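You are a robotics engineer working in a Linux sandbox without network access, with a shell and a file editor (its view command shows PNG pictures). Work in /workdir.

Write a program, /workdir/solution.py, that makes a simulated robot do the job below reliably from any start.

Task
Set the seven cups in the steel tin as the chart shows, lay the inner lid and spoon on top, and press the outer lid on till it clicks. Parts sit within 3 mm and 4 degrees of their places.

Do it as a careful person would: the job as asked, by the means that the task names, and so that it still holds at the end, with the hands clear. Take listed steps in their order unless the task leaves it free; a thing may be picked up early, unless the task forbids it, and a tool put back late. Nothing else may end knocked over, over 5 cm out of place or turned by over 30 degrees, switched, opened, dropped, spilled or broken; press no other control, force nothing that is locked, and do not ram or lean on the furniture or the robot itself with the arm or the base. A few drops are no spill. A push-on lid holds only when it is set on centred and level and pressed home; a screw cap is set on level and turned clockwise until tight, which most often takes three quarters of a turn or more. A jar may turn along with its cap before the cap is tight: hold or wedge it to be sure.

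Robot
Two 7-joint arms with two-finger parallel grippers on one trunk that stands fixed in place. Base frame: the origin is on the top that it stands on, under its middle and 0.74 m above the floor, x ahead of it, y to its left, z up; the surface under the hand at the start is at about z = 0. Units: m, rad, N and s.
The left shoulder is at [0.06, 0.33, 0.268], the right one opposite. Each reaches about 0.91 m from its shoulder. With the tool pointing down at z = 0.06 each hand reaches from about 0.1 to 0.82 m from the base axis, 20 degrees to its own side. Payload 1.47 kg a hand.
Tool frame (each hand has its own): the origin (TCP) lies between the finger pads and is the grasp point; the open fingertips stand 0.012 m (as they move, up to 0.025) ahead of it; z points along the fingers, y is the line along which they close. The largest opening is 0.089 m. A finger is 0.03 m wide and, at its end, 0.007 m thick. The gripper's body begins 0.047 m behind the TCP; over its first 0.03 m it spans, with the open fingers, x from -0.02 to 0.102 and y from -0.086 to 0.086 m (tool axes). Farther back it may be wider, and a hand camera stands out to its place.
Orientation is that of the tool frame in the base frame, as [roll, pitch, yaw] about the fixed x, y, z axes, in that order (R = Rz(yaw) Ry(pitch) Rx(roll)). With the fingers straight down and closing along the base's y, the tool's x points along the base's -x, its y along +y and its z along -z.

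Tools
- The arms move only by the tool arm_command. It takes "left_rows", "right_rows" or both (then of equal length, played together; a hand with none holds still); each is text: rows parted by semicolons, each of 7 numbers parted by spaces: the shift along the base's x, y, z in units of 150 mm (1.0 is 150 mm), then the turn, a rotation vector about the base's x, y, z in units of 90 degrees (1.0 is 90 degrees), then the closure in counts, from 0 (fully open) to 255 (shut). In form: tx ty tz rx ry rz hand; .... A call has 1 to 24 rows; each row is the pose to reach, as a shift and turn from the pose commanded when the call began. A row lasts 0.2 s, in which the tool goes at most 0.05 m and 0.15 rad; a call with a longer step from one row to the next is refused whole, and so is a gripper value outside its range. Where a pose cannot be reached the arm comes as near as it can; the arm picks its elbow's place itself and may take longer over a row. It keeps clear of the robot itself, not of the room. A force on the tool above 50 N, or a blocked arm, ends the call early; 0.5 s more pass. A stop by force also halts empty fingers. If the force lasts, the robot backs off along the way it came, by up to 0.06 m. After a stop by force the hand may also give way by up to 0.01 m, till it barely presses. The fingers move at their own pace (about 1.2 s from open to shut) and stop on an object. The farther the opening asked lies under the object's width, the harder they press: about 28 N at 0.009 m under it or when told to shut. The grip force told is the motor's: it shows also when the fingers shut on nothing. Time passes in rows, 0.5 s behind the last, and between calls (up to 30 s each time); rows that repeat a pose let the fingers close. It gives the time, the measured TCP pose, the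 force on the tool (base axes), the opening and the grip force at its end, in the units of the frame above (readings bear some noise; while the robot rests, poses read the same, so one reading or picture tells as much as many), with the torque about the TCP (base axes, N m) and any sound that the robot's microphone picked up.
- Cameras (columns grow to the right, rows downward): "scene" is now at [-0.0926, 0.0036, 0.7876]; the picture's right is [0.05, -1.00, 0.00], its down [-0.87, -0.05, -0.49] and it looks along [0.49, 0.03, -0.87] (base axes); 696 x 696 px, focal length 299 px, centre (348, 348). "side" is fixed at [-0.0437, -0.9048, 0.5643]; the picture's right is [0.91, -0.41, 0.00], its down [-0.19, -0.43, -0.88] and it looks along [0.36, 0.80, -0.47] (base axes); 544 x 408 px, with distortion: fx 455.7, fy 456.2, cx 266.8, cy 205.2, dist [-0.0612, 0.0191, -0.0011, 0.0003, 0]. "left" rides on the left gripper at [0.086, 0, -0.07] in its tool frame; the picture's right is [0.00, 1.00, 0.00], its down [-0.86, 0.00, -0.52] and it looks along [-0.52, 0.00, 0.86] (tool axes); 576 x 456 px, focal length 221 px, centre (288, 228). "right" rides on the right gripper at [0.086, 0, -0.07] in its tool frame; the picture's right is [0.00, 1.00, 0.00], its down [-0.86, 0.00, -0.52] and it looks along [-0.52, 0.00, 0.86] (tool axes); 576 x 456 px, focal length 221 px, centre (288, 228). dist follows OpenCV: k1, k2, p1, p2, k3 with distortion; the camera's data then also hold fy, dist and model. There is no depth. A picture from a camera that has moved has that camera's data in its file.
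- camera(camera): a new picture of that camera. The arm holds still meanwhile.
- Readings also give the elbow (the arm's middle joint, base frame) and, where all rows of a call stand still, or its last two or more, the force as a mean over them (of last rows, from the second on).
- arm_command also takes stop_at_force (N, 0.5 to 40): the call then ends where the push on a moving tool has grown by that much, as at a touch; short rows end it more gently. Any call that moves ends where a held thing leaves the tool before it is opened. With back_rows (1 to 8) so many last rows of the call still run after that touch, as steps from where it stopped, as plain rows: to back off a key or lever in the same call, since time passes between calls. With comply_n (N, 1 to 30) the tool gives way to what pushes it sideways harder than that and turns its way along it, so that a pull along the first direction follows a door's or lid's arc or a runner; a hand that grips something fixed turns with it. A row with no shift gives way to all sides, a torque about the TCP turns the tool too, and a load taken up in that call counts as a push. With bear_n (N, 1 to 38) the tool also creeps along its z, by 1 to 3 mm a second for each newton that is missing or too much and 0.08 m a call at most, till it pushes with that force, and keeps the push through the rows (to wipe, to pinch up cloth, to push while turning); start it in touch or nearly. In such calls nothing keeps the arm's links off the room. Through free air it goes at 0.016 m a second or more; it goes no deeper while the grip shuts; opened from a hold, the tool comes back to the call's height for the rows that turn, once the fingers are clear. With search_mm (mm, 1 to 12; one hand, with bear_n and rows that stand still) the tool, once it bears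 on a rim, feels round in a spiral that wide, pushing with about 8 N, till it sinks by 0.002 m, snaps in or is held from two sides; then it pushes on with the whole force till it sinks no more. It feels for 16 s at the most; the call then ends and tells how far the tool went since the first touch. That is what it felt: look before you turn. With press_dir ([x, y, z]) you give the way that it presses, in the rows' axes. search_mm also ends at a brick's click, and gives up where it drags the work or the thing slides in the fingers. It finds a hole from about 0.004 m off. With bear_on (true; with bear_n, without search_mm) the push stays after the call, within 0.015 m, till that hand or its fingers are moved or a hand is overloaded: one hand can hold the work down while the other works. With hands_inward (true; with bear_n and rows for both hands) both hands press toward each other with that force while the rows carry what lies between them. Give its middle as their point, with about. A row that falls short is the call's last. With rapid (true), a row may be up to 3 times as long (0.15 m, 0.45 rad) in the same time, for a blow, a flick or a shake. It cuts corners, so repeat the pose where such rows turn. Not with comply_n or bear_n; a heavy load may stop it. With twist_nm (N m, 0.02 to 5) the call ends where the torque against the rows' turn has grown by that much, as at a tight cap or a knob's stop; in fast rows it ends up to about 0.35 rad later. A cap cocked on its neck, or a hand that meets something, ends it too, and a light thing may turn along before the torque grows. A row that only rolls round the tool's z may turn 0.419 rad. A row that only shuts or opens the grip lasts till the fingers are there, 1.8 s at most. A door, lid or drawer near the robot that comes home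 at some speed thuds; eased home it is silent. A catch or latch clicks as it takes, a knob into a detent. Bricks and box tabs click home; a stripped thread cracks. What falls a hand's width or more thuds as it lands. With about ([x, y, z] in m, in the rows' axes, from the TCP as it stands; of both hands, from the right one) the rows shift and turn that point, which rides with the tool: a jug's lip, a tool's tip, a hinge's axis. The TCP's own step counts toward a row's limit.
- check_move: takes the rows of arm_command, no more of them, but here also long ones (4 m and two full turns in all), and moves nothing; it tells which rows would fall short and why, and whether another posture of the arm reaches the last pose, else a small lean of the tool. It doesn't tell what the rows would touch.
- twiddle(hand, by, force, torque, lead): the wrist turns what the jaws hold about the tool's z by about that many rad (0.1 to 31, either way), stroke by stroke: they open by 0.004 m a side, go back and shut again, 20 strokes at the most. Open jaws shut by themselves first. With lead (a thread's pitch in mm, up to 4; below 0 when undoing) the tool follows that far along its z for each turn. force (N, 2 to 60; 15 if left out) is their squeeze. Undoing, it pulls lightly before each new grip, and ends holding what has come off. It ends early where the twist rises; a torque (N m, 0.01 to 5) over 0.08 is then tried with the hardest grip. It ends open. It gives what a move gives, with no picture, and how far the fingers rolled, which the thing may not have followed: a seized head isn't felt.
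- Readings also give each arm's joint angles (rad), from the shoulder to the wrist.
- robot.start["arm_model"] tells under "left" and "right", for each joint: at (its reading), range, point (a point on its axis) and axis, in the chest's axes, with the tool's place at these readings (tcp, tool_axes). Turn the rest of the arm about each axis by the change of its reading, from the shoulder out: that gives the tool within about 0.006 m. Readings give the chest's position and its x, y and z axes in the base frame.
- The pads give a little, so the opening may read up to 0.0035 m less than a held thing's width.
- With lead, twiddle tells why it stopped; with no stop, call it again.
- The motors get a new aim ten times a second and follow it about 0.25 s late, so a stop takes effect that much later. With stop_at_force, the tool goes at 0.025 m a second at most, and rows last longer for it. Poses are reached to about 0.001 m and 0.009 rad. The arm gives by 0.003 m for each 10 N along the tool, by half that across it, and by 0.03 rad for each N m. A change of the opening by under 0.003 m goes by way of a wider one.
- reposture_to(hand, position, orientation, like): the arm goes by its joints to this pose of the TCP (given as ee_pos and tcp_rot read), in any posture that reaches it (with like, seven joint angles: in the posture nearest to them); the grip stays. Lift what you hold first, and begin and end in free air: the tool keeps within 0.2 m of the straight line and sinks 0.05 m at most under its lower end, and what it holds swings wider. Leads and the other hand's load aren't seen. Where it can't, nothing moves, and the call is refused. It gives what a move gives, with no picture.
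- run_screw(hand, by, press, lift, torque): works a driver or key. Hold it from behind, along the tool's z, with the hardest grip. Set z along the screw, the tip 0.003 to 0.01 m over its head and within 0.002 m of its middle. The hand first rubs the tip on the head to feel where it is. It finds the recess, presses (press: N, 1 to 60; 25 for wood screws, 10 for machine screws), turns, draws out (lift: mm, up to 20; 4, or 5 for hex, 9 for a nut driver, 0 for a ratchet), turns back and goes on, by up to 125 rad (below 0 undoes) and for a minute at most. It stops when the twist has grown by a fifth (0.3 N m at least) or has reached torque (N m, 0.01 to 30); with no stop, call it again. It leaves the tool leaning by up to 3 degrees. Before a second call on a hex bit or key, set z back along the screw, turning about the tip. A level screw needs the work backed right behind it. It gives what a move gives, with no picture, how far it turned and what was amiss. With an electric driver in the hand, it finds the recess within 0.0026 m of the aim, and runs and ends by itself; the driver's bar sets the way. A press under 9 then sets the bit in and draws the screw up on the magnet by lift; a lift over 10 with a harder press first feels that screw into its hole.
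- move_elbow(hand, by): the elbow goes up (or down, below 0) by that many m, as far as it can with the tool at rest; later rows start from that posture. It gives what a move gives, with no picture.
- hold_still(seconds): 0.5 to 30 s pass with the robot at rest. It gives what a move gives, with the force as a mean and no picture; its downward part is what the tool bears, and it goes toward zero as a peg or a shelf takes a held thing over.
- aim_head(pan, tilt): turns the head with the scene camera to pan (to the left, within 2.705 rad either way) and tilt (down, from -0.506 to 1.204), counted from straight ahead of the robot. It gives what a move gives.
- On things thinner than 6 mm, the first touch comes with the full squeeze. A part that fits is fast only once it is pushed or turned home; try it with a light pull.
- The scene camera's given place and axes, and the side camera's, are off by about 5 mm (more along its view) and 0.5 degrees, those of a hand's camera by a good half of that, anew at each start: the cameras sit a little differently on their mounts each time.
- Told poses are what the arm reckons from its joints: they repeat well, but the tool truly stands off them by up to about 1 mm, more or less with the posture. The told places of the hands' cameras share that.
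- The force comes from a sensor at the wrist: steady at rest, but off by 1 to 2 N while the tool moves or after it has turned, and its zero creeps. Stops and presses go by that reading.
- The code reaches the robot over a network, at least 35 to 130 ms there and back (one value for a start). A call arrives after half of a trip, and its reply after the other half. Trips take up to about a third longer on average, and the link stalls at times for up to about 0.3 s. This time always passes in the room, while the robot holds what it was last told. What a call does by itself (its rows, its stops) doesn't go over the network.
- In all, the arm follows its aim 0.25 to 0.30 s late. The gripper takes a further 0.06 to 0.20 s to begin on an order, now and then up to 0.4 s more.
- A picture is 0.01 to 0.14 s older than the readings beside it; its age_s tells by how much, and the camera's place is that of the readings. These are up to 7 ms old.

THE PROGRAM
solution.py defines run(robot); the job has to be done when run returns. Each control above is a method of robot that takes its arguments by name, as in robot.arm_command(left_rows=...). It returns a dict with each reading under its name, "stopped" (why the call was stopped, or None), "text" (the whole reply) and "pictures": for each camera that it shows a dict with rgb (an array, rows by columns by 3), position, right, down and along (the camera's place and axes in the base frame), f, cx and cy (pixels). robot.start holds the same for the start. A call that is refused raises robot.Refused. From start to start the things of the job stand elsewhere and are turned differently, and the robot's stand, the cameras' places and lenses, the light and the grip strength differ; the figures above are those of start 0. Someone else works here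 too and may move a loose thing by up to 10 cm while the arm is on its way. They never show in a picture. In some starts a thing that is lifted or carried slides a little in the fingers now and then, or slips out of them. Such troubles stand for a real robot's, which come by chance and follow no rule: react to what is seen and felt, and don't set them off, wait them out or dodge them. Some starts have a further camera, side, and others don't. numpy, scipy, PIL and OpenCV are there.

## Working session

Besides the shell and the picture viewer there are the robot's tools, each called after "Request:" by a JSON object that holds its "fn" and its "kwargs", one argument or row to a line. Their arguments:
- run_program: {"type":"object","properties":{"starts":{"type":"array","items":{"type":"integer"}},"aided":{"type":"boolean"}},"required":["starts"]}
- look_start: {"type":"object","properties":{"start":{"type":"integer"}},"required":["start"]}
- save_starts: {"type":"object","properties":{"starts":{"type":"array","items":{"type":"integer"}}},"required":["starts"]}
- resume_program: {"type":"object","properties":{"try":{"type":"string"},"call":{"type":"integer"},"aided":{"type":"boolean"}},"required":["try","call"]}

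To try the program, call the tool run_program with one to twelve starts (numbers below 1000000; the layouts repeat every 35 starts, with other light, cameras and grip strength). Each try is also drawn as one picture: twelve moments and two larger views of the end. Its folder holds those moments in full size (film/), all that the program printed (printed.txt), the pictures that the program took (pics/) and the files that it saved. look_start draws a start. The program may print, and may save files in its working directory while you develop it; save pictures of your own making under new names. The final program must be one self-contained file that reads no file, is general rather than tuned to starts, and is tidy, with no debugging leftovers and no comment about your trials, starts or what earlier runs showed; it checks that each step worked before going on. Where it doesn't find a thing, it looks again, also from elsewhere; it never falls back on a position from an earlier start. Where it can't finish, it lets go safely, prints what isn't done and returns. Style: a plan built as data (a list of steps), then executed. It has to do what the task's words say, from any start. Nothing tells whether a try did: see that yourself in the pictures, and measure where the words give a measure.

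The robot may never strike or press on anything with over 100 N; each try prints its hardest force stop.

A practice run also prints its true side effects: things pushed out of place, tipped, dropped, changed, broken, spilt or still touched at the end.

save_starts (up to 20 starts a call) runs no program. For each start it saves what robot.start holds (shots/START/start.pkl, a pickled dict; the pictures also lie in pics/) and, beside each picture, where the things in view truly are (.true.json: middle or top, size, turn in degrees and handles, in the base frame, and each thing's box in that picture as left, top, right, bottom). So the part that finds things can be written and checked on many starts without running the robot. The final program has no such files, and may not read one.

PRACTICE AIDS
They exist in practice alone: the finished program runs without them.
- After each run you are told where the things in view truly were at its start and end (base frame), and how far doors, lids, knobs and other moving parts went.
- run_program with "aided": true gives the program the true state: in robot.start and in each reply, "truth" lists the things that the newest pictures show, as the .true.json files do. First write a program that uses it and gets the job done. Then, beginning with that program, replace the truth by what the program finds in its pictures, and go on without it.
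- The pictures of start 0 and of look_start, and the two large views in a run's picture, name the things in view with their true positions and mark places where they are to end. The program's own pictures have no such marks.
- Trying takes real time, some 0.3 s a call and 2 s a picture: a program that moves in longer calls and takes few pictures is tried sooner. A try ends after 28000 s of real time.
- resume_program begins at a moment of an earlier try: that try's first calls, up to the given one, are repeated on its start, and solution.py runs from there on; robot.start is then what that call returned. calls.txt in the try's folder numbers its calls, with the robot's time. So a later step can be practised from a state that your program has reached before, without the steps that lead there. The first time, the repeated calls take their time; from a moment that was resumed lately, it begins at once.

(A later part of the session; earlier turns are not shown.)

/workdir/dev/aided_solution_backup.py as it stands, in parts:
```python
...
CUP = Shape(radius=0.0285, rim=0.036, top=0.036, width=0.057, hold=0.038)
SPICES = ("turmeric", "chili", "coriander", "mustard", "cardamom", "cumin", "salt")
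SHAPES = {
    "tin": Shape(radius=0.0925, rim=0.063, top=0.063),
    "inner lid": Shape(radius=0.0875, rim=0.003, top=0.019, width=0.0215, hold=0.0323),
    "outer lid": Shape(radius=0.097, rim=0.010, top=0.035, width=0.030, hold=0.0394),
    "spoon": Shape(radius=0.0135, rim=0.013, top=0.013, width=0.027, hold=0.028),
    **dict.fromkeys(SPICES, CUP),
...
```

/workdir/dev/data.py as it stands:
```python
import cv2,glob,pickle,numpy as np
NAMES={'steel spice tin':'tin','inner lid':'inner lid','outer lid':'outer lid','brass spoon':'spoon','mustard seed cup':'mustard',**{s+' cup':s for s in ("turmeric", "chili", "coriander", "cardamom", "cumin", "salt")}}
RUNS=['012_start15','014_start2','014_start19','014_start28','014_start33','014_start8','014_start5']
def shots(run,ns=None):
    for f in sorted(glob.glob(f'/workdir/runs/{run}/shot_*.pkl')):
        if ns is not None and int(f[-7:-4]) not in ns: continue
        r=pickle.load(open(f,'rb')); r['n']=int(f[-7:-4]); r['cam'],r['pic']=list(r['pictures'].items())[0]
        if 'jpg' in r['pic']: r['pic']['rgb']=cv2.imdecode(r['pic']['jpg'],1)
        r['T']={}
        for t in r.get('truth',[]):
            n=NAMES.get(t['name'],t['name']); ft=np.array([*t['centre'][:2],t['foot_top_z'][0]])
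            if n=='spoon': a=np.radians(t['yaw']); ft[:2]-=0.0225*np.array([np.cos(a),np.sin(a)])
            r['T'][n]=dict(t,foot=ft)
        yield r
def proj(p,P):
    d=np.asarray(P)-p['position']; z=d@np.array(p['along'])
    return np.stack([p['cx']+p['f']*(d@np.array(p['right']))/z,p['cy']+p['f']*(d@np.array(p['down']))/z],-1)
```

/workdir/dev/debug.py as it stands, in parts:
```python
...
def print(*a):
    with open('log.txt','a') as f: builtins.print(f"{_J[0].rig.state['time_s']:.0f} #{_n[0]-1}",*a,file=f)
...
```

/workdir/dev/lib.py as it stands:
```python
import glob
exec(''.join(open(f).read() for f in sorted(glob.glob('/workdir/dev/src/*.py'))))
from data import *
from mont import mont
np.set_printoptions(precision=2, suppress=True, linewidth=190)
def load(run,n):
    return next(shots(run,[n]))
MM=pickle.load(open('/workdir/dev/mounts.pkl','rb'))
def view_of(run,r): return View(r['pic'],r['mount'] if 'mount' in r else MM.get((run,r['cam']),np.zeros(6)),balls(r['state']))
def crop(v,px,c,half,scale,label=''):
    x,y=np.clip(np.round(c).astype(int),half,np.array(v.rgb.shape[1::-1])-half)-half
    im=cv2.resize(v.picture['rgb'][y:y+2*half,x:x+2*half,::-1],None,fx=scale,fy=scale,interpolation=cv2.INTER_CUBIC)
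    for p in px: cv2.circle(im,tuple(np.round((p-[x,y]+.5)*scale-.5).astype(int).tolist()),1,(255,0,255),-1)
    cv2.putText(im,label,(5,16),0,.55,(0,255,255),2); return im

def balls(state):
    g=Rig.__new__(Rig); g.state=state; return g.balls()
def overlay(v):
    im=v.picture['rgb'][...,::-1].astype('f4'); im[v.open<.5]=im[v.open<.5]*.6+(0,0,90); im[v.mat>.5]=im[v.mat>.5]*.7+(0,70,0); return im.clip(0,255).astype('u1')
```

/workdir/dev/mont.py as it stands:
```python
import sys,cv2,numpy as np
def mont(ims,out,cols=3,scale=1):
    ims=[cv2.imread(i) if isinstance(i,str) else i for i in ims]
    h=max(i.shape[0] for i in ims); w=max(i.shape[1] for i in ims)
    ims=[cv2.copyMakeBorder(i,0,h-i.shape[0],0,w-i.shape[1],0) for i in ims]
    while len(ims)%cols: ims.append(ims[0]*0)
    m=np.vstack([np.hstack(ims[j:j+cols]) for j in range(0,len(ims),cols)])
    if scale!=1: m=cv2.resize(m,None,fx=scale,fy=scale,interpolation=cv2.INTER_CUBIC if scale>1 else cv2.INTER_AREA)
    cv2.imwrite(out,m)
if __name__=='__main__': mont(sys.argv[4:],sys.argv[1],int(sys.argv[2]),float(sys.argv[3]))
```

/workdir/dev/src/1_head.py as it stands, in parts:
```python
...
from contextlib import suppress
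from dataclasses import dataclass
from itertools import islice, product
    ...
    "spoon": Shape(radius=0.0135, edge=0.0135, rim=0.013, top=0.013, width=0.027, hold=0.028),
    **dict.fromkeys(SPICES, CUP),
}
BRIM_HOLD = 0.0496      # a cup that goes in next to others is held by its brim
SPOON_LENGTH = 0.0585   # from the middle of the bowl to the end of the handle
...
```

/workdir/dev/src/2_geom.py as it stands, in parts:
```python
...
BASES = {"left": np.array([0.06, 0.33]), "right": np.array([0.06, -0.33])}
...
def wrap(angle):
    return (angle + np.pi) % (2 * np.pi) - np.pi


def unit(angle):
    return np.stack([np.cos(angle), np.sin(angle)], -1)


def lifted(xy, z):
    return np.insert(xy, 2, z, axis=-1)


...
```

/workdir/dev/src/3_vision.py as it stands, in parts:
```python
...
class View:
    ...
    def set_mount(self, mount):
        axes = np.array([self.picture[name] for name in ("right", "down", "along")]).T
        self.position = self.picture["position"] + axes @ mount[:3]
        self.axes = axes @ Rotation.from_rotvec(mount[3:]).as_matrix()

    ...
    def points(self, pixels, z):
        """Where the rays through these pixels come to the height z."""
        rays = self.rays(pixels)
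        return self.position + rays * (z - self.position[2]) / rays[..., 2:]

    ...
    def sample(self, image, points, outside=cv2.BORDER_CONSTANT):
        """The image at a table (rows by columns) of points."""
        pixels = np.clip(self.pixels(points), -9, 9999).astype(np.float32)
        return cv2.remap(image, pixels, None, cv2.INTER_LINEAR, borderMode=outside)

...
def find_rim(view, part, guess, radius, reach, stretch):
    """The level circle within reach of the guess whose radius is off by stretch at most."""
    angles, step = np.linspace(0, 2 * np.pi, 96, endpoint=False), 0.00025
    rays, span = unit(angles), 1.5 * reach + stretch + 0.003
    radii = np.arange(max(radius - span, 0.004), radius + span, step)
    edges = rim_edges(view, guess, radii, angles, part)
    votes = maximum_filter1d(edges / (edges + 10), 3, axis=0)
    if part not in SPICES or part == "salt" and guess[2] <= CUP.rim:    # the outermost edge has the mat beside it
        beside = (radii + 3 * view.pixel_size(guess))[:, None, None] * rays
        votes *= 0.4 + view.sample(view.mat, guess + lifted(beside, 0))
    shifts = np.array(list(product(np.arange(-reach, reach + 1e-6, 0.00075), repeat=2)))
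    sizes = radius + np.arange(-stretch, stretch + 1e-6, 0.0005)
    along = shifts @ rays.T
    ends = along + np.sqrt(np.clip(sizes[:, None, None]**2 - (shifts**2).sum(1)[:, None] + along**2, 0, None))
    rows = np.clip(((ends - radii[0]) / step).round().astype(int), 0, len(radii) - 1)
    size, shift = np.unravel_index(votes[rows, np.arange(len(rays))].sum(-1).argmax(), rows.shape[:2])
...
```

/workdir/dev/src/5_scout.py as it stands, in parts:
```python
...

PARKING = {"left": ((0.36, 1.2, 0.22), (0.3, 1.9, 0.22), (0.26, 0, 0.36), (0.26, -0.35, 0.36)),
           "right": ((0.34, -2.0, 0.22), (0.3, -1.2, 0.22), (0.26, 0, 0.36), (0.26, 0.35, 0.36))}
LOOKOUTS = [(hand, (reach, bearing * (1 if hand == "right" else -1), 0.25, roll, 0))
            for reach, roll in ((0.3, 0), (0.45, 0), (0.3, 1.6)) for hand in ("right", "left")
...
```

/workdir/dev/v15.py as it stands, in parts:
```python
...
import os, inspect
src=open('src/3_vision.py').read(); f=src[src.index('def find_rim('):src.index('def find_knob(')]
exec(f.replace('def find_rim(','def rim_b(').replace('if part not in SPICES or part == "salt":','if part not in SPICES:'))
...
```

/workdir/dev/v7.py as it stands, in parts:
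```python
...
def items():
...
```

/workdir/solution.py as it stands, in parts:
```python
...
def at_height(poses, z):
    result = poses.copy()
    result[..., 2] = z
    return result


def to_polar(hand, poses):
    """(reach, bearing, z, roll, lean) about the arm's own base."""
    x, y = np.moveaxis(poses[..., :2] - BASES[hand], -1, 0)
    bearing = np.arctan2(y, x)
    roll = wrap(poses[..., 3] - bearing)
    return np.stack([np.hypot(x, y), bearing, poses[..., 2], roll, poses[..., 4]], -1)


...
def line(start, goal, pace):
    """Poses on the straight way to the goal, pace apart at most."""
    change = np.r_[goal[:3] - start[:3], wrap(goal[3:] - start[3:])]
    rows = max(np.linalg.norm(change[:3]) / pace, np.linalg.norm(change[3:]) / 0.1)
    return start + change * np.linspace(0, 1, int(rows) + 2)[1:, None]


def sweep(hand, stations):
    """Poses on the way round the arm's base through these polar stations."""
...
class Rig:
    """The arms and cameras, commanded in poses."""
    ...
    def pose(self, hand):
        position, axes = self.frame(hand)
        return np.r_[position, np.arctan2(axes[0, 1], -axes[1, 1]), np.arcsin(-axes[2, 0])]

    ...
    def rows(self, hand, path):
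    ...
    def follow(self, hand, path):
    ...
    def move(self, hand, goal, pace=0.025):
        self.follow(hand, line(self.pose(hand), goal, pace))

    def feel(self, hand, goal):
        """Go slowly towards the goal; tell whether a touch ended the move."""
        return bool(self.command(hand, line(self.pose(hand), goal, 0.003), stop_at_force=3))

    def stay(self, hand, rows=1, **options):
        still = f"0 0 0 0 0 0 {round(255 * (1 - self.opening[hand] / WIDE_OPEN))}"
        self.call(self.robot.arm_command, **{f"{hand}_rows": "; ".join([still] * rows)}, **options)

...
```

Request:
{"fn": "resume_program", "kwargs": {
  "try": "020_start146",
  "call": 305,
  "aided": true
}}

```text
start 146: the program ran to its end; ended at 410 s after 5 calls; force stops 0; side effects: none; picture: runs/021_start146/film.png
truly, at the start (base frame, m): steel spice tin middle [0.282, -0.249, 0.032], turned -95.0 degrees; turmeric cup middle [0.315, -0.406, 0.018], turned 22.0 degrees; chili cup middle [0.434, -0.683, 0.018], turned 100.0 degrees; coriander cup middle [0.169, -0.411, 0.018], turned 173.0 degrees; mustard seed cup middle [0.326, -0.505, 0.018], turned 76.0 degrees; cardamom cup middle [0.136, -0.526, 0.018], turned 61.0 degrees; cumin cup middle [0.445, -0.428, 0.018], turned -18.0 degrees; salt cup middle [0.223, -0.602, 0.018], turned -89.0 degrees; inner lid middle [0.327, 0.243, 0.01], turned -29.0 degrees; brass spoon middle [0.432, -0.165, 0.007], turned -116.0 degrees; outer lid middle [0.219, -0.016, 0.018], turned -86.0 degrees; leaflet middle [0.617, -0.135, 0.133], turned -90.0 degrees; steelware carton middle [0.63, 0.245, 0.08], turned -88.0 degrees
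truly, at the end (base frame, m): steel spice tin middle [0.282, -0.249, 0.032], turned -95.0 degrees; turmeric cup middle [0.283, -0.249, 0.022], turned 98.0 degrees; chili cup middle [0.343, -0.25, 0.022], turned 146.0 degrees; coriander cup middle [0.169, -0.411, 0.018], turned 173.0 degrees; mustard seed cup middle [0.251, -0.301, 0.022], turned 159.0 degrees; cardamom cup middle [0.224, -0.249, 0.022], turned 14.0 degrees; cumin cup middle [0.253, -0.197, 0.022], turned 147.0 degrees; salt cup middle [0.313, -0.197, 0.022], turned 33.0 degrees; inner lid middle [0.327, 0.243, 0.01], turned -29.0 degrees; brass spoon middle [0.432, -0.165, 0.007], turned -116.0 degrees; outer lid middle [0.219, -0.016, 0.018], turned -86.0 degrees; leaflet middle [0.617, -0.135, 0.133], turned -90.0 degrees

left_elbow: [0.264, 0.1651, 0.4097]
left hand out of reach, approached as far as the arm can: row 2 (row 2: the arm would meet the other arm; short by 0.006 m and 0.0 rad)
right_ee_pos: [-0.0811, -0.6392, 0.2204]
right_tcp_rot: [3.138, 0.003, -1.997]
right_wrist_force: [0.5, -0.4, -0.2]
right_wrist_torque: [0.06, 0.08, 0.01]
right_gripper_width: 0.0642
right_gripper_force: 0.1
right_joint angles: [-1.929, -0.433, -0.061, 2.48, -0.031, 1.098, 0.028]
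right_elbow: [0.0829, -0.2578, 0.5561]
left joints allow a turn about the tool's z of: [1.745, -0.175]
chest position: [-0.0, -0.0, 0.268]
chest axes: [[1.0, 0.0, 0.0], [0.0, 1.0, 0.0], [0.0, 0.0, 1.0]]
head pan, tilt: [-0.246, 1.138]
time_s: 409.6
left_ee_pos: [0.2231, -0.2495, 0.0825]
left_tcp_rot: [-3.141, 0.002, -3.138]
left_wrist_force: [-0.1, -0.1, 0.0]
left_wrist_torque: [0.01, -0.01, 0.0]
left_gripper_width: 0.065
left_gripper_force: 0.0
left_joint angles: [0.497, 0.993, 1.133, 1.574, -0.948, 1.206, -1.318]
left_elbow: [0.264, 0.1651, 0.4097]
left hand out of reach, approached as far as the arm can: row 1
right_ee_pos: [-0.0811, -0.6392, 0.2204]
right_tcp_rot: [3.138, 0.003, -1.997]
right_wrist_force: [0.1, -0.6, -0.5]
right_wrist_torque: [0.09, 0.01, 0.01]
right_gripper_width: 0.0642
right_gripper_force: 0.1
right_joint angles: [-1.929, -0.433, -0.061, 2.48, -0.031, 1.098, 0.028]
right_elbow: [0.0829, -0.2578, 0.5561]
chest position: [-0.0, -0.0, 0.268]
chest axes: [[1.0, 0.0, 0.0], [0.0, 1.0, 0.0], [0.0, 0.0, 1.0]]
head pan, tilt: [-0.246, 1.138]
time_s: 410.4
left_ee_pos: [0.223, -0.2495, 0.0825]
left_tcp_rot: [-3.141, 0.002, -3.138]
left_wrist_force: [-0.1, -0.2, 0.1]
left_wrist_torque: [0.02, -0.01, 0.0]
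left_gripper_width: 0.065
left_gripper_force: 0.1
left_joint angles: [0.497, 0.993, 1.133, 1.574, -0.948, 1.206, -1.318]
left_elbow: [0.264, 0.1651, 0.4097]
left hand out of reach, approached as far as the arm can: row 1 (row 1: the arm would meet the other arm; short by 0.015 m and 0.0 rad)
right_ee_pos: [-0.0811, -0.6392, 0.2204]
right_tcp_rot: [3.138, 0.003, -1.997]
right_wrist_force: [0.1, -0.3, -0.5]
right_wrist_torque: [0.05, 0.02, 0.01]
right_gripper_width: 0.0642
right_gripper_force: 0.0
right_joint angles: [-1.929, -0.433, -0.061, 2.48, -0.031, 1.098, 0.028]
right_elbow: [0.0829, -0.2578, 0.5561]
left joints allow a turn about the tool's z of: [1.745, -0.175]
chest position: [-0.0, -0.0, 0.268]
chest axes: [[1.0, 0.0, 0.0], [0.0, 1.0, 0.0], [0.0, 0.0, 1.0]]
head pan, tilt: [-0.246, 1.138]
```

```bash
cd /workdir/dev; cat src/*.py > ../solution.py; cat >> ../solution.py <<'EOF'

def run(robot):
    rig=Rig(robot); np.set_printoptions(precision=3,suppress=True)
    rig.opening['left']=0.064
    p=rig.pose('left')
    def chk(tag):
        print(tag,rig.state['right_elbow'],[robot.check_move(**rig.rows('left',line(p,at_height(p,z),.015)))['text'][:90] for z in(.14,.25)])
    chk('now')
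    for pol in((.4,-2,.22),(.46,-2,.22),(.52,-2,.22),(.46,-1.5,.22)):
        rig.follow('right',sweep('right',[to_polar('right',rig.pose('right')),np.r_[pol,0,0]])); chk(pol)
        robot.camera(camera='scene')
EOF
```

```text
(no output)
```

Request:
{"fn": "resume_program", "kwargs": {
  "try": "020_start146",
  "call": 305
}}

```text
start 146: the program ran to its end; ended at 414 s after 18 calls; force stops 0; side effects: none; picture: runs/022_start146/film.png
truly, at the start (base frame, m): steel spice tin middle [0.282, -0.249, 0.032], turned -95.0 degrees; turmeric cup middle [0.315, -0.406, 0.018], turned 22.0 degrees; chili cup middle [0.434, -0.683, 0.018], turned 100.0 degrees; coriander cup middle [0.169, -0.411, 0.018], turned 173.0 degrees; mustard seed cup middle [0.326, -0.505, 0.018], turned 76.0 degrees; cardamom cup middle [0.136, -0.526, 0.018], turned 61.0 degrees; cumin cup middle [0.445, -0.428, 0.018], turned -18.0 degrees; salt cup middle [0.223, -0.602, 0.018], turned -89.0 degrees; inner lid middle [0.327, 0.243, 0.01], turned -29.0 degrees; brass spoon middle [0.432, -0.165, 0.007], turned -116.0 degrees; outer lid middle [0.219, -0.016, 0.018], turned -86.0 degrees; leaflet middle [0.617, -0.135, 0.133], turned -90.0 degrees; steelware carton middle [0.63, 0.245, 0.08], turned -88.0 degrees
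truly, at the end (base frame, m): steel spice tin middle [0.282, -0.249, 0.032], turned -95.0 degrees; turmeric cup middle [0.283, -0.249, 0.022], turned 98.0 degrees; chili cup middle [0.343, -0.25, 0.022], turned 146.0 degrees; coriander cup middle [0.169, -0.411, 0.018], turned 173.0 degrees; mustard seed cup middle [0.251, -0.301, 0.022], turned 159.0 degrees; cardamom cup middle [0.224, -0.249, 0.022], turned 14.0 degrees; cumin cup middle [0.253, -0.197, 0.022], turned 147.0 degrees; salt cup middle [0.313, -0.197, 0.022], turned 33.0 degrees; inner lid middle [0.327, 0.243, 0.01], turned -29.0 degrees; brass spoon middle [0.432, -0.165, 0.007], turned -116.0 degrees; outer lid middle [0.219, -0.016, 0.018], turned -86.0 degrees; leaflet middle [0.617, -0.135, 0.133], turned -90.0 degrees
now [0.0829, -0.2578, 0.5561] ['left hand would fall short: row 2, 3, 4, 5, 6 (row 2: the arm would meet the other arm; sh', 'left hand would fall short: row 2, 3, 4, 5, 6, 7, 8, 9, 10, 11, 12, 13 (row 2: the arm wou']
(0.4, -2, 0.22) [0.0601, -0.317, 0.5651] ['every row is in reach', 'left hand would fall short: row 13 (row 13: the arm would meet the other arm; short by 0.0']
(0.46, -2, 0.22) [0.0399, -0.372, 0.5619] ['every row is in reach', 'every row is in reach']
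(0.52, -2, 0.22) [0.0233, -0.4241, 0.5481] ['every row is in reach', 'every row is in reach']
(0.46, -1.5, 0.22) [0.0641, -0.3739, 0.5619] ['every row is in reach', 'every row is in reach']
```

```bash
cd /workdir/runs; grep -v "  no " 020_start144/log.txt | sed -n '1,4p;55,200p' | cut -c1-125 | grep -v "measure c\|measure must"; ls 020_start144 | grep -v shot_
```

```text
54 #10 mount [ 1.3  1.   6.8 10.3 -1.1 -1.7] 0.3 [0.89, 0.95, 0.86, 0.8]
54 #10 mount [ 1.5  2.1  6.9 14.9 -2.1 -2. ] 0.29 [0.86, 1.06, 1.04, 1.04]
87 #14 mount [ 0.1  0.9 -2.9  6.6  0.8  0.3] 0.27 [1.02, 0.92, 0.95, 0.97]
87 #14 mount [ 0.3  1.1 -2.9  7.2  0.4  0.1] 0.29 [1.03, 0.96, 0.97, 0.96]
312 #42   held mustard share 1.5 change [-0.3  0.1 -0. ]  err (array([ 0.4, -1. ,  0.2]), 0)
312 #42   measure tin share 0.73 err [ 1.3 -0.9  0. ]
317 #42   touch at 0.1 stopped in row 16 (right hand): the force on the t
322 #43   measure tin share 1.01 err [ 1.7 -0.6  0. ]
322 #43 result mustard OK [0.5 0.7] true [0.8 0.5]
334 #43 move salt left cost 3.1 lean 0.0 
346 #44   measure salt share 0.9 err [ 0.3 -0.2  0. ]
350 #45   measure salt share 0.91 err [-0.2  0.2  0. ]
355 #46   held salt share 1.16 change [0.2 0.6 0. ]  err (array([-0.2, -0.2,  0. ]), 0)
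362 #47   held salt share 1.22 change [-0.7 -0.9  0.4]  err (array([ 1. ,  1.4, -0.7]), 0)
362 #47   measure tin share 0.83 err [ 0.9 -0.5  0. ]
367 #48   held salt share 1.13 change [-0.1  0.1  0. ]  err (array([ 0.9,  1.3, -0.3]), 1)
367 #48   measure tin share 0.86 err [ 1.1 -0.3  0. ]
371 #48   touch at 8.3 stopped in row 13 (left hand): the force on the to
376 #49   measure tin share 0.99 err [ 1.  -0.5  0. ]
376 #49   measure salt share 0.81 err [ 0.  -0.2 -0. ]
376 #49 result salt OK [-0.7 -2.2] true [ 0.2 -2.5]
376 #49 move cardamom left cost 2.6 lean 0.0 
389 #52   held cardamom share 1.19 change [0.6 0.5 0. ]  err (array([ 0.2, -0.6,  0. ]), 0)
396 #53   held cardamom share 1.07 change [-1.6  0.2  0.2]  err (array([-0.8, -0.4,  0.1]), 0)
396 #53   measure tin share 0.83 err [ 0.8 -0.5  0. ]
400 #54   held cardamom share 1.14 change [ 0.4  0.  -0. ]  err (array([-0.2, -1.3,  0.3]), 0)
400 #54   measure tin share 0.78 err [ 1.  -0.6  0. ]
404 #54   touch at 7.6 stopped in row 14 (left hand): the force on the to
409 #55   measure tin share 1.0 err [ 0.7 -0.6  0. ]
409 #55 result cardamom OK [-0.5 -0.9] true [-0.5 -1. ]
409 #55 move coriander left cost 2.7 lean 0.0 
423 #58   held coriander share 1.17 change [-0.4  0.8 -0. ]  err (array([-0.1,  0.1,  0. ]), 0)
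429 #59   held coriander share 1.24 change [ 0.6  0.1 -0. ]  err (array([-0.2, -0.3, -0.5]), 0)
429 #59   measure tin share 0.83 err [ 1.3 -1.4  0. ]
434 #60   held coriander share 1.2 change [ 0.1  0.1 -0. ]  err (array([ 0. , -0.8,  0.4]), 0)
434 #60   measure tin share 1.39 err [ 1.5 -1.6  0. ]
439 #60   touch at 8.0 stopped in row 13 (left hand): the force on the to
443 #61   measure tin share 0.81 err [ 0.9 -2.5  0. ]
443 #61 result coriander OK [0.3 0.3] true [ 1.2 -1.5]
443 #61 move inner lid left cost 1.2 lean 0.0 
446 #62   measure tin share 1.0 err [ 0.6 -1.4  0. ]
451 #63   measure inner lid share 1.02 err [-0.7 -1.1  0. ]
455 #64   measure inner lid share 1.01 err [-1.2 -1.1  0. ]
460 #65   held inner lid share 1.04 change [-0.2  0.4  0. ]  err (array([-1.5, -1. ,  0. ]), 0)
468 #66   held inner lid share 0.83 change [1.2 0.4 0.9]  err (array([ 0.1, -0.6, -0.3]), 0)
471 #67   held inner lid share 0.81 change [-0.2 -0.2  0. ]  err (array([-0.2, -0.3,  0. ]), 1)
474 #67   touch at -0.8 stopped in row 11 (left hand): the force on the to
479 #68   measure tin share 0.98 err [ 0.5 -1.1  0. ]
479 #68   measure inner lid share 1.0 err [ 1.6 -0.4  0. ]
479 #68 result inner lid OK [ 2.1 -1.3] true [ 1. -2.]
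479 #68 move spoon left cost 1.8 lean 0.0 
483 #69   measure spoon share 1.0 err [0.3 0.1 0. ]
487 #70   measure spoon share 1.0 err [-0.1  0.1  0. ]
492 #71   held spoon share 1.0 change [-0.1  0.7  0. ]  err (array([-0.3, -0.1,  0. ]), 0)
498 #72   held spoon share 1.0 change [ 0.1 -0.3  1.3]  err (array([-0.6,  0.7, -1.4]), 0)
498 #72   measure tin share 0.83 err [ 0.1 -0.8  0. ]
502 #73   held spoon share 1.0 change [ 0.1  0.4 -0.2]  err (array([-0.7,  0.3, -1.6]), 1)
502 #73   measure tin share 0.67 err [ 0.4 -1.1  0. ]
505 #73   touch at -1.4 stopped in row 4 (left hand): the force on the too
509 #74   measure tin share 0.92 err [ 0.1 -1.1  0. ]
509 #74   measure spoon share 1.0 err [-0.4 -0.7  0. ]
509 #74 result spoon OK [ 0.5 -0.6] true [ 1. -1.]
518 #74 move outer lid left cost 2.6 lean 0.3 RELAY
525 #75   measure outer lid share 0.78 err [ 0.9 -0.9  0. ]
529 #76   measure outer lid share 0.66 err [ 0.2 -0.9  0. ]
542 #76   touch at 7.4 stopped in row 19 (left hand): the force on the to
548 #77 MOVED outer lid [233. 298.   0.] [300. 300.   0.] 0
548 #77 move outer lid left cost 0.8 lean 0.0 
552 #78   measure tin share 0.98 err [ 0.5 -1.3  0. ]
556 #79   measure outer lid share 0.75 err [ 0.7 -1.4  0. ]
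560 #80   measure outer lid share 0.72 err [ 0.3 -1.1  0. ]
565 #81   held outer lid share 0.65 change [0.1 0.8 0. ]  err (array([ 0.2, -0.7,  0. ]), 0)
572 #82   held outer lid share 0.77 change [ 1.1 -0.6  0.1]  err (array([ 0.6, -0.6,  0.9]), 0)
575 #83   held outer lid share 0.69 change [-0.7  0.9  0.1]  err (array([-0.6, -0.2,  0.8]), 0)
578 #83   touch at 3.9 stopped in row 5 (left hand): the force on the too
584 #84   measure outer lid share 0.64 err [ 0.7 -1.4 -0. ]
584 #84 result outer lid OK [ 1.1 -1.1] true [0. 0.]
590 #84 real 619
calls.txt
film
film.png
log.txt
pics
printed.txt
solution.py
```

```bash
cd /workdir/dev; cat > a1.py <<'EOF'
from lib import *
import os,re
RR=[os.path.basename(p) for p in sorted(glob.glob('/workdir/runs/01[67]*')+glob.glob('/workdir/runs/020*'))]
DATA={}
for run in RR:
    out=[]
    for r in shots(run):
        if r['cam']=='scene': continue
        w=r['where']; T=r['T']
        if w not in('calibrate','<listcomp>','pick','aim','carry'): continue
        v=view_of(run,r); rec=dict(n=r['n'],cam=r['cam'],where=w,load=r['load'],pic={k:x for k,x in r['pic'].items() if k not in('rgb','jpg')},mount=r['mount'],rims={},state=r['state'],packed=r['packed'])
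        for p,t in T.items():
            if p not in SHAPES or p=='spoon' or t['tilt']>2: continue
            f=t['foot']; held=r['load'] and r['load'][0]==p
            if np.linalg.norm((v.position-f)[:2])>.17 or (p in r['packed']) or (p!='tin' and f[2]>.002 and not held and (w!='carry' or 'lid' in p)): continue
            if p=='tin' and r['load'] and 'lid' in r['load'][0]: continue
            sh=SHAPES[p]; cal=w in('calibrate','<listcomp>')
            rim=find_rim(v,p,f+[0,0,sh.rim],sh.edge,.012 if cal else .005,.004 if cal else .0015)
            if rim.share>.45: rec['rims'][p]=(rim.pixels,f)
        out.append(rec)
    DATA[run]=out; print(run,len(out),flush=True)
pickle.dump(DATA,open('rims.pkl','wb'))
EOF
./py a1.py
```

```text
016_start31 73
017_start43 53
017_start47 72
017_start54 15
017_start66 84
020_start140 75
020_start141 79
020_start142 85
020_start143 90
020_start144 75
020_start145 73
020_start146 46
020_start54 80
```

```bash
cd /workdir/dev; cat > a2.py <<'EOF'
from lib import *
DATA=pickle.load(open('rims.pkl','rb'))
class V(View):
    def __init__(s,pic,m): s.picture=pic; s.centre=np.array([pic['cx'],pic['cy']])-.5; s.set_mount(m)
def circ(P):
    A=np.c_[2*P,np.ones(len(P))]; x=np.linalg.lstsq(A,(P**2).sum(1),rcond=None)[0]; return x[:2],np.sqrt(x[2]+x[:2]@x[:2])
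def meas(rec,p,m,free=False):
    px,f=rec['rims'][p]; v=V(rec['pic'],m); P=v.points(px,f[2]+SHAPES[p].rim)[:,:2]; c,r=circ(P)
    if not free: c=least_squares(lambda c:np.linalg.norm(P-c,axis=1)-SHAPES[p].edge,c).x
    return c-f[:2],r-SHAPES[p].edge
def toolxy(rec,e):
    R=Rotation.from_euler('xyz',rec['state'][rec['cam']+'_tcp_rot']).as_matrix(); return (np.r_[e,0]@R)[:2]
def evaluate(getm,verbose=True):
    ALL=[]
    for run,recs in DATA.items():
        for cam in BASES:
            C=[r for r in recs if r['cam']==cam]; A=[r for r in C if r['where']=='aim' and r['load'][0] in SPICES and r['load'][0] in r['rims'] and 'tin' in r['rims']]
            if len(A)<3: continue
            m=getm(run,cam,C); E=np.array([toolxy(r,meas(r,r['load'][0],m)[0]-meas(r,'tin',m)[0]) for r in A])*1000; salt=np.array([r['load'][0]=='salt' for r in A])
            rc=np.mean([meas(r,r['load'][0],m)[1] for r in A if r['load'][0]!='salt'])*1000; rt=np.mean([meas(r,'tin',m)[1] for r in A])*1000
            ALL.append(np.r_[E[~salt].mean(0),E[~salt].std(0)])
            if verbose: print(run[4:],cam[0],len(A),m*1000,'bias',E[~salt].mean(0),'sd',E[~salt].std(0),'salt',E[salt].mean(0) if salt.any() else '',f'dr {rc:.2f} {rt:.2f}')
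    ALL=np.array(ALL); print('mean bias',ALL[:,:2].mean(0),'sd of bias',ALL[:,:2].std(0),'within',ALL[:,2:].mean(0))
if __name__=='__main__': evaluate(lambda run,cam,C:C[-1]['mount'])
EOF
./py a2.py
```

```text
start31 r 14 [ 0.28 -1.29 -3.5   9.87  1.02  0.75] bias [-0.19  0.23] sd [0.36 0.43] salt [-0.79 -0.39] dr 0.04 0.16
start43 r 10 [-0.5   0.25 -2.99 11.09 -0.29 -0.19] bias [ 0.13 -0.13] sd [0.59 0.65] salt  dr 0.08 0.23
start47 r 14 [ 1.11 -2.37  1.32  7.9  -0.96 -0.89] bias [-0.46 -0.71] sd [0.64 0.33] salt [-1.55 -0.49] dr -0.03 0.14
start66 r 14 [-2.33 -0.36 -2.09  2.57  0.43  0.11] bias [-0.07  0.03] sd [0.44 0.34] salt [-1.62  0.07] dr 0.06 0.28
start140 r 12 [-2.89  1.02  2.41  8.72  1.85  1.72] bias [-0.24  0.02] sd [0.31 0.32] salt [-0.8   0.28] dr 0.13 0.41
start141 l 4 [-0.13  1.95 -2.06  4.29 -3.2  -1.39] bias [-0.27  0.09] sd [0.58 0.11] salt  dr -0.16 -0.33
start141 r 10 [-0.41  0.15 -5.24  0.95  3.38  1.51] bias [0.14 0.01] sd [0.52 0.31] salt [-1.05  0.19] dr -0.00 0.12
start142 r 14 [ 1.63 -0.1   1.13  0.22  0.19  0.07] bias [-0.26 -0.34] sd [0.44 0.5 ] salt [-0.77 -0.37] dr -0.03 0.16
start143 r 15 [ 2.73 -0.75  3.04  2.12  4.11  1.82] bias [-0.25  0.21] sd [0.81 0.34] salt [-0.73  0.44] dr -0.04 0.23
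start144 l 11 [ 1.52  2.13  6.94 14.86 -2.13 -1.97] bias [-0.57  0.54] sd [0.65 0.4 ] salt [-0.63  0.89] dr -0.20 0.03
start144 r 4 [ 0.27  1.05 -2.89  7.22  0.36  0.11] bias [-0.61 -0.53] sd [0.2  0.46] salt  dr -0.02 0.18
start145 l 7 [ 1.55 -0.84 -1.38  3.78  1.23  0.16] bias [-0.18  0.58] sd [0.54 0.33] salt [-0.63 -0.13] dr -0.11 0.15
start145 r 8 [-1.61  1.77 -1.74  1.81  1.3   0.97] bias [-0.26 -0.29] sd [0.3  0.61] salt  dr -0.18 -0.07
start146 r 10 [-0.19  1.44 -9.1   6.04 -0.28 -0.12] bias [-0.67 -0.17] sd [0.66 0.32] salt [-1.25 -0.18] dr 0.00 0.03
start54 l 4 [ 1.87  3.84 -4.1   2.53 -0.84 -1.25] bias [-0.44 -1.12] sd [0.05 0.07] salt [ 0.46 -0.81] dr -0.14 0.21
start54 r 10 [-0.6   1.85 -0.95  8.54  2.47  1.47] bias [0.57 0.21] sd [0.54 0.57] salt  dr -0.10 0.25
mean bias [-0.23 -0.09] sd of bias [0.3  0.43] within [0.48 0.38]
```

```bash
cd /workdir/dev; cat > a3.py <<'EOF'
from a2 import *
ims=[]
for run,recs in DATA.items():
    A=[r for r in recs if r['where']=='aim' and r['load'][0]=='salt' and 'salt' in r['rims']]
    if not A: continue
    r=A[-1]; v=view_of(run,load(run,r['n'])); f=r['rims']['salt'][1]+[0,0,CUP.rim]
    if 'tin' in r['rims']: f[:2]+=meas(r,'tin',r['mount'])[0]
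    a0=np.arctan2(*(v.position-f)[1::-1]); ang=a0+np.linspace(-np.pi,np.pi,360); rad=np.arange(.022,.034,.00015)
    st=v.sample(v.rgb,f+lifted(rad[:,None,None]*unit(ang),0))[...,::-1].astype('u1').copy()
    P=v.points(r['rims']['salt'][0],f[2])[:,:2]-f[:2]
    for p in P: cv2.circle(st,(int((wrap(np.arctan2(p[1],p[0])-a0)+np.pi)/2/np.pi*360),int((np.hypot(*p)-.022)/.00015)),0,(255,0,255),-1)
    st[int((.0284-.022)/.00015),::6]=(0,255,255)
    ims.append(cv2.resize(st,None,fx=1.5,fy=2,interpolation=cv2.INTER_NEAREST))
mont(ims,'../view/a.png',3)
EOF
./py a3.py
```

```text
(no output)
```

View /workdir/view/a.png

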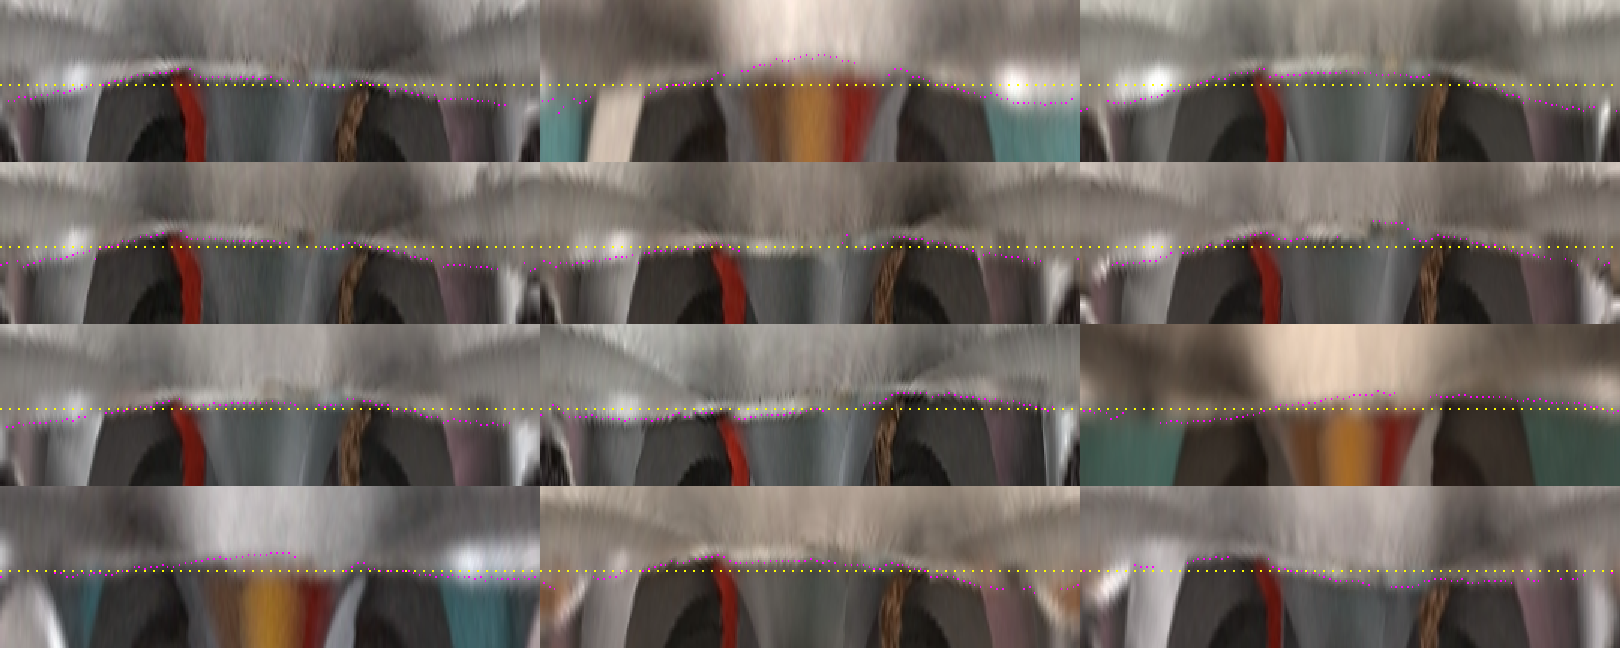

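```bash
cd /workdir/dev; python3 - <<'EOF'
p='src/1_head.py'; s=open(p).read()
s=s.replace('''    **dict.fromkeys(SPICES, CUP),
''','''    **dict.fromkeys(SPICES, CUP),
    "salt": replace(CUP, rim=0.0363),   # against white, only the very top of the rim shows
''').replace("from dataclasses import dataclass","from dataclasses import dataclass, replace")
open(p,'w').write(s)
p='src/3_vision.py'; s=open(p).read()
s=s.replace('''guess[2] <= CUP.rim:  ''','''guess[2] < CUP.rim + 0.002:''')
open(p,'w').write(s)
p='src/5_scout.py'; s=open(p).read()
a=s.index('PARKING = {'); b=s.index('LOOKOUTS')
s=s[:a]+'''PARKING = {"left": ((0.46, 1.3, 0.24), (0.46, 1.9, 0.24), (0.3, 1.9, 0.24), (0.26, 0, 0.36), (0.26, -0.35, 0.36)),
           "right": ((0.46, -2.0, 0.24), (0.34, -2.0, 0.24), (0.3, -1.2, 0.24), (0.26, 0, 0.36), (0.26, 0.35, 0.36))}
'''+s[b:]
open(p,'w').write(s)
EOF
tail -8 ../runs/020_start140/log.txt | cut -c1-120; tail -22 ../runs/020_start140/calls.txt | tr '\n' ';'
cat > x_lid.py <<'EOF'

def _t(robot):
    T={t['name']:t for t in robot.camera(camera='right')['truth']}
    a,b=T['outer lid'],T['steel spice tin']; return np.round((np.array(a['centre'])-b['centre'])*1000),a['tilt'],np.round(np.array(b['centre'])*1000)
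def run(robot):
    rig=Rig(robot); np.set_printoptions(precision=1,suppress=True); h='right'
    rig.opening[h]=0; p=rig.pose(h); print(p*1000,_t(robot))
    for d in OFFS:
        q=p+[d[0]/1000,d[1]/1000,0,0,0]; rig.move(h,q)
        t=rig.feel(h,q-[0,0,.022,0,0]); print(d,t,(rig.pose(h)-p)[:3]*1000,rig.state[h+'_wrist_force'],rig.state[h+'_wrist_torque'],rig.state.get('heard'),_t(robot))
        if d is OFFS[-1]: break
        rig.move(h,q,.004)
    for o in PRESS:
        rig.stay(h,**o); print(o,(rig.pose(h)-p)[:3]*1000,rig.state[h+'_wrist_force'],rig.state[h+'_wrist_torque'],rig.state.get('heard'),rig.state['stopped'],rig.state['text'][:0],_t(robot))
        if rig.state.get('heard'): break
EOF
(cat src/*.py x_lid.py; echo "OFFS=[(0,0),(1,0),(-1,0),(0,1),(0,-1),(2,0),(-2,0),(0,2),(0,-2),(3,0),(-3,0),(0,3),(0,-3),(5,0),(0,5),(3,0.01)]; PRESS=[dict(rows=8,bear_n=30),dict(rows=8,bear_n=30,search_mm=4)]") > ../solution.py
```

```text
555 #81   measure outer lid share 0.75 err [-1.  -0.1  0. ]
560 #82   held outer lid share 0.75 change [ 0.  -0.4 -0. ]  err (array([-0.4,  0.2,  0. ]), 0)
567 #83   held outer lid share 0.72 change [-0.3 -0.1 -0. ]  err (array([-0.2,  0.6,  0.6]), 0)
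570 #84   held outer lid share 0.71 change [-0.   0.2  0. ]  err (array([-0.6, -0.1,  0.5]), 0)
573 #84   touch at 1.4 stopped in row 6 (right hand): the force on the to
581 #85   measure outer lid share 0.7 err [-0.8  0.1 -0. ]
581 #85 result outer lid OK [-0.3 -0.1] true [0. 0.]
590 #85 real 593
427 563.4 s arm_command;428 563.5 s check_move;429 565.9 s arm_command;430 567.0 s hold_still;431 567.0 s camera;432 568.0 s arm_command;433 569.2 s arm_command;434 570.3 s hold_still;435 570.6 s camera;436 571.6 s arm_command;437 573.3 s arm_command;438 575.5 s arm_command;439 577.4 s arm_command;440 578.8 s arm_command;441 579.9 s arm_command;442 580.9 s hold_still;443 581.0 s camera;444 581.9 s arm_command;445 582.0 s check_move;446 587.6 s arm_command;447 589.5 s arm_command;448 590.4 s reposture_to;
```

Request:
{"fn": "resume_program", "kwargs": {
  "try": "020_start140",
  "call": 436,
  "aided": true
}}

```text
start 140: the program ran to its end; ended at 630 s after 68 calls; force stops 0; side effects: dabba lid is still touched; picture: runs/023_start140/film.png
truly, at the start (base frame, m): steel spice tin middle [0.206, -0.064, 0.032], turned -94.0 degrees; turmeric cup middle [0.383, -0.373, 0.018], turned 72.0 degrees; chili cup middle [0.27, -0.463, 0.018], turned 83.0 degrees; coriander cup middle [0.387, -0.115, 0.018], turned -74.0 degrees; mustard seed cup middle [0.395, -0.282, 0.018], turned -111.0 degrees; cardamom cup middle [0.252, -0.282, 0.018], turned -81.0 degrees; cumin cup middle [0.391, -0.485, 0.018], turned 17.0 degrees; salt cup middle [0.126, -0.221, 0.018], turned -51.0 degrees; inner lid middle [0.405, 0.454, 0.01], turned -62.0 degrees; brass spoon middle [0.403, 0.152, 0.007], turned -80.0 degrees; outer lid middle [0.233,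 0.213, 0.018], turned -88.0 degrees; leaflet middle [0.609, 0.055, 0.133], turned -90.0 degrees; spice chart middle [0.596, -0.324, 0.133], turned -85.0 degrees
truly, at the end (base frame, m): steel spice tin middle [0.206, -0.066, 0.032], turned -94.0 degrees; turmeric cup middle [0.206, -0.067, 0.022], turned 94.0 degrees; chili cup middle [0.265, -0.066, 0.022], turned 116.0 degrees; coriander cup middle [0.236, -0.119, 0.022], turned 27.0 degrees; mustard seed cup middle [0.176, -0.118, 0.022], turned -58.0 degrees; cardamom cup middle [0.146, -0.066, 0.022], turned -51.0 degrees; cumin cup middle [0.177, -0.015, 0.022], turned 160.0 degrees; salt cup middle [0.236, -0.015, 0.022], turned -52.0 degrees; inner lid middle [0.206, -0.067, 0.05], turned -152.0 degrees; brass spoon middle [0.158, -0.066, 0.05], turned -90.0 degrees; outer lid middle [0.206, -0.066, 0.071], turned -116.0 degrees; leaflet middle [0.609, 0.055, 0.133], turned -90.0 degrees
0.]), 1, array([206., -64.,  32.]))
(0, 0) True [  0.5  -0.3 -10.4] [0.4, 0.5, 0.0] [-0.08, -0.01, 0.01] None (array([ 0.,  0., 40.]), 0, array([206., -64.,  32.]))
(1, 0) True [ 0.7 -0.4 -8.8] [-0.2, -0.6, -1.7] [0.03, 0.04, 0.02] None (array([ 0.,  0., 42.]), 0, array([206., -64.,  32.]))
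(-1, 0) True [-0.5  0.2 -4.7] [0.1, 0.1, -1.3] [-0.02, 0.0, -0.01] None (array([-1.,  1., 46.]), 1, array([206., -64.,  32.]))
(0, 1) True [ 0.5  0.4 -7.8] [-0.2, -0.3, -0.2] [0.04, -0.03, 0.0] None (array([ 0.,  1., 43.]), 2, array([206., -64.,  32.]))
(0, -1) True [  0.2  -0.4 -10.1] [0.1, 0.0, -1.7] [0.09, -0.02, 0.01] None (array([ 0.,  0., 40.]), 0, array([206., -64.,  32.]))
(2, 0) True [ 1.6  0.3 -4.9] [0.0, 0.2, -1.8] [-0.02, 0.0, 0.0] None (array([ 1.,  1., 46.]), 2, array([206., -64.,  32.]))
(-2, 0) True [-1.7 -0.1 -1.6] [-0.1, -0.1, -1.4] [0.0, -0.02, 0.0] None (array([-2.,  1., 49.]), 0, array([206., -64.,  32.]))
(0, 2) True [ 0.7  1.8 -4.3] [0.9, -0.1, -1.8] [0.0, 0.06, -0.01] None (array([ 0.,  2., 47.]), 3, array([206., -64.,  32.]))
(0, -2) True [ 0.4 -1.7 -8.2] [0.3, 0.8, -1.8] [0.01, 0.02, 0.0] None (array([ 0.,  0., 43.]), 0, array([206., -65.,  32.]))
(3, 0) True [ 2.9  0.2 -4.7] [-0.3, -0.1, -1.4] [0.02, -0.03, 0.0] None (array([ 2.,  2., 46.]), 3, array([206., -65.,  32.]))
(-3, 0) True [-3.1  0.1 -2. ] [0.0, -0.2, -1.4] [0.01, -0.01, 0.0] None (array([-3.,  2., 49.]), 0, array([206., -65.,  32.]))
(0, 3) True [ 0.   3.5 -3.3] [-0.3, 0.0, -1.6] [-0.01, -0.04, 0.0] None (array([ 0.,  5., 48.]), 2, array([206., -65.,  32.]))
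(0, -3) True [-0.2 -2.4 -9.3] [0.5, 1.9, -2.1] [-0.03, 0.03, 0.01] None (array([ 0., -1., 42.]), 0, array([206., -65.,  32.]))
(5, 0) True [ 5.9  0.2 -2.6] [-0.1, 0.0, -1.3] [0.02, 0.0, 0.01] None (array([ 6.,  4., 49.]), 1, array([206., -67.,  32.]))
(0, 5) True [ 0.2  5.3 -2.7] [-0.2, 0.2, -1.3] [-0.04, -0.04, 0.0] None (array([ 0.,  9., 49.]), 1, array([206., -67.,  32.]))
(3, 0.01) True [ 2.1  0.1 -5.7] [0.0, -0.1, -1.4] [0.01, 0.0, 0.0] None (array([ 2.,  4., 46.]), 3, array([206., -67.,  32.]))
{'rows': 8, 'bear_n': 30} [ 2.7  1.3 -6.6] [-8.3, -9.8, 30.1] [-0.33, 0.32, -0.03] None None  (array([ 2.,  4., 46.]), 4, array([206., -66.,  31.]))
{'rows': 8, 'bear_n': 30, 'search_mm': 4} [ -0.4  -4.  -12.5] [-0.3, -0.2, 0.8] [-0.11, 0.09, 0.0] snap stopped in row 8 (right hand): it sank and bears again, or is held from two sides; the commanded pose is now the measured one  (array([ 0.,  0., 39.]), 0, array([206., -66.,  32.]))
```

```bash
cd /workdir/dev; (cat src/*.py x_lid.py; echo "OFFS=[(0,1.2)]; PRESS=[dict(rows=8,bear_n=30,search_mm=4),dict(rows=8,bear_n=30)]") > ../solution.py
```

```text
(no output)
```

Request:
{"fn": "resume_program", "kwargs": {
  "try": "020_start140",
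  "call": 436,
  "aided": true
}}

```text
start 140: the program ran to its end; ended at 577 s after 6 calls; force stops 0; side effects: dabba lid is still touched; picture: runs/024_start140/film.png
truly, at the start (base frame, m): steel spice tin middle [0.206, -0.064, 0.032], turned -94.0 degrees; turmeric cup middle [0.383, -0.373, 0.018], turned 72.0 degrees; chili cup middle [0.27, -0.463, 0.018], turned 83.0 degrees; coriander cup middle [0.387, -0.115, 0.018], turned -74.0 degrees; mustard seed cup middle [0.395, -0.282, 0.018], turned -111.0 degrees; cardamom cup middle [0.252, -0.282, 0.018], turned -81.0 degrees; cumin cup middle [0.391, -0.485, 0.018], turned 17.0 degrees; salt cup middle [0.126, -0.221, 0.018], turned -51.0 degrees; inner lid middle [0.405, 0.454, 0.01], turned -62.0 degrees; brass spoon middle [0.403, 0.152, 0.007], turned -80.0 degrees; outer lid middle [0.233, 0.213, 0.018], turned -88.0 degrees; leaflet middle [0.609, 0.055, 0.133], turned -90.0 degrees; spice chart middle [0.596, -0.324, 0.133], turned -85.0 degrees
truly, at the end (base frame, m): steel spice tin middle [0.205, -0.064, 0.032], turned -94.0 degrees; inner lid middle [0.205, -0.065, 0.05], turned -152.0 degrees; outer lid middle [0.205, -0.064, 0.071], turned -117.0 degrees; leaflet middle [0.609, 0.055, 0.133], turned -90.0 degrees
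[ 205.9  -63.   104.2 1051.    12. ] (array([ 0.,  1., 50.]), 1, array([206., -64.,  32.]))
(0, 1.2) True [ 0.8  0.8 -6.8] [-0.2, 0.4, -1.8] [-0.06, -0.01, 0.0] None (array([ 0.,  2., 44.]), 3, array([206., -64.,  32.]))
{'rows': 8, 'bear_n': 30, 'search_mm': 4} [ -0.6  -0.8 -11.9] [-2.3, -1.0, -3.2] [-0.15, -0.16, 0.0] snap stopped in row 8 (right hand): it sank and bears again, or is held from two sides; the commanded pose is now the measured one  (array([ 0.,  0., 39.]), 0, array([205., -64.,  32.]))
```

```bash
cd /workdir/dev; (cat src/*.py x_lid.py; echo "OFFS=[(-2.5,0)]; PRESS=[dict(rows=8,bear_n=30,search_mm=4),dict(rows=8,bear_n=30)]") > ../solution.py
```

```text
(no output)
```

Request:
{"fn": "resume_program", "kwargs": {
  "try": "020_start140",
  "call": 436,
  "aided": true
}}

```text
start 140: the program ran to its end; ended at 577 s after 6 calls; force stops 0; side effects: dabba lid is still touched; picture: runs/025_start140/film.png
truly, at the start (base frame, m): steel spice tin middle [0.206, -0.064, 0.032], turned -94.0 degrees; turmeric cup middle [0.383, -0.373, 0.018], turned 72.0 degrees; chili cup middle [0.27, -0.463, 0.018], turned 83.0 degrees; coriander cup middle [0.387, -0.115, 0.018], turned -74.0 degrees; mustard seed cup middle [0.395, -0.282, 0.018], turned -111.0 degrees; cardamom cup middle [0.252, -0.282, 0.018], turned -81.0 degrees; cumin cup middle [0.391, -0.485, 0.018], turned 17.0 degrees; salt cup middle [0.126, -0.221, 0.018], turned -51.0 degrees; inner lid middle [0.405, 0.454, 0.01], turned -62.0 degrees; brass spoon middle [0.403, 0.152, 0.007], turned -80.0 degrees; outer lid middle [0.233, 0.213, 0.018], turned -88.0 degrees; leaflet middle [0.609, 0.055, 0.133], turned -90.0 degrees; spice chart middle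 [0.596, -0.324, 0.133], turned -85.0 degrees
truly, at the end (base frame, m): steel spice tin middle [0.206, -0.064, 0.032], turned -94.0 degrees; inner lid middle [0.206, -0.064, 0.05], turned -152.0 degrees; outer lid middle [0.206, -0.064, 0.071], turned -118.0 degrees; leaflet middle [0.609, 0.055, 0.133], turned -90.0 degrees
[ 205.9  -63.   104.2 1051.    12. ] (array([ 0.,  1., 50.]), 1, array([206., -64.,  32.]))
(-2.5, 0) True [-2.5 -0.1 -2.8] [-0.1, 0.2, -1.8] [-0.04, -0.02, 0.0] None (array([-2.,  1., 48.]), 1, array([206., -64.,  32.]))
{'rows': 8, 'bear_n': 30, 'search_mm': 4} [  0.   -0.6 -13. ] [-1.2, 0.0, 1.1] [-0.08, -0.14, 0.03] snap stopped in row 8 (right hand): it sank and bears again, or is held from two sides; the commanded pose is now the measured one  (array([ 0.,  0., 39.]), 0, array([206., -64.,  32.]))
```

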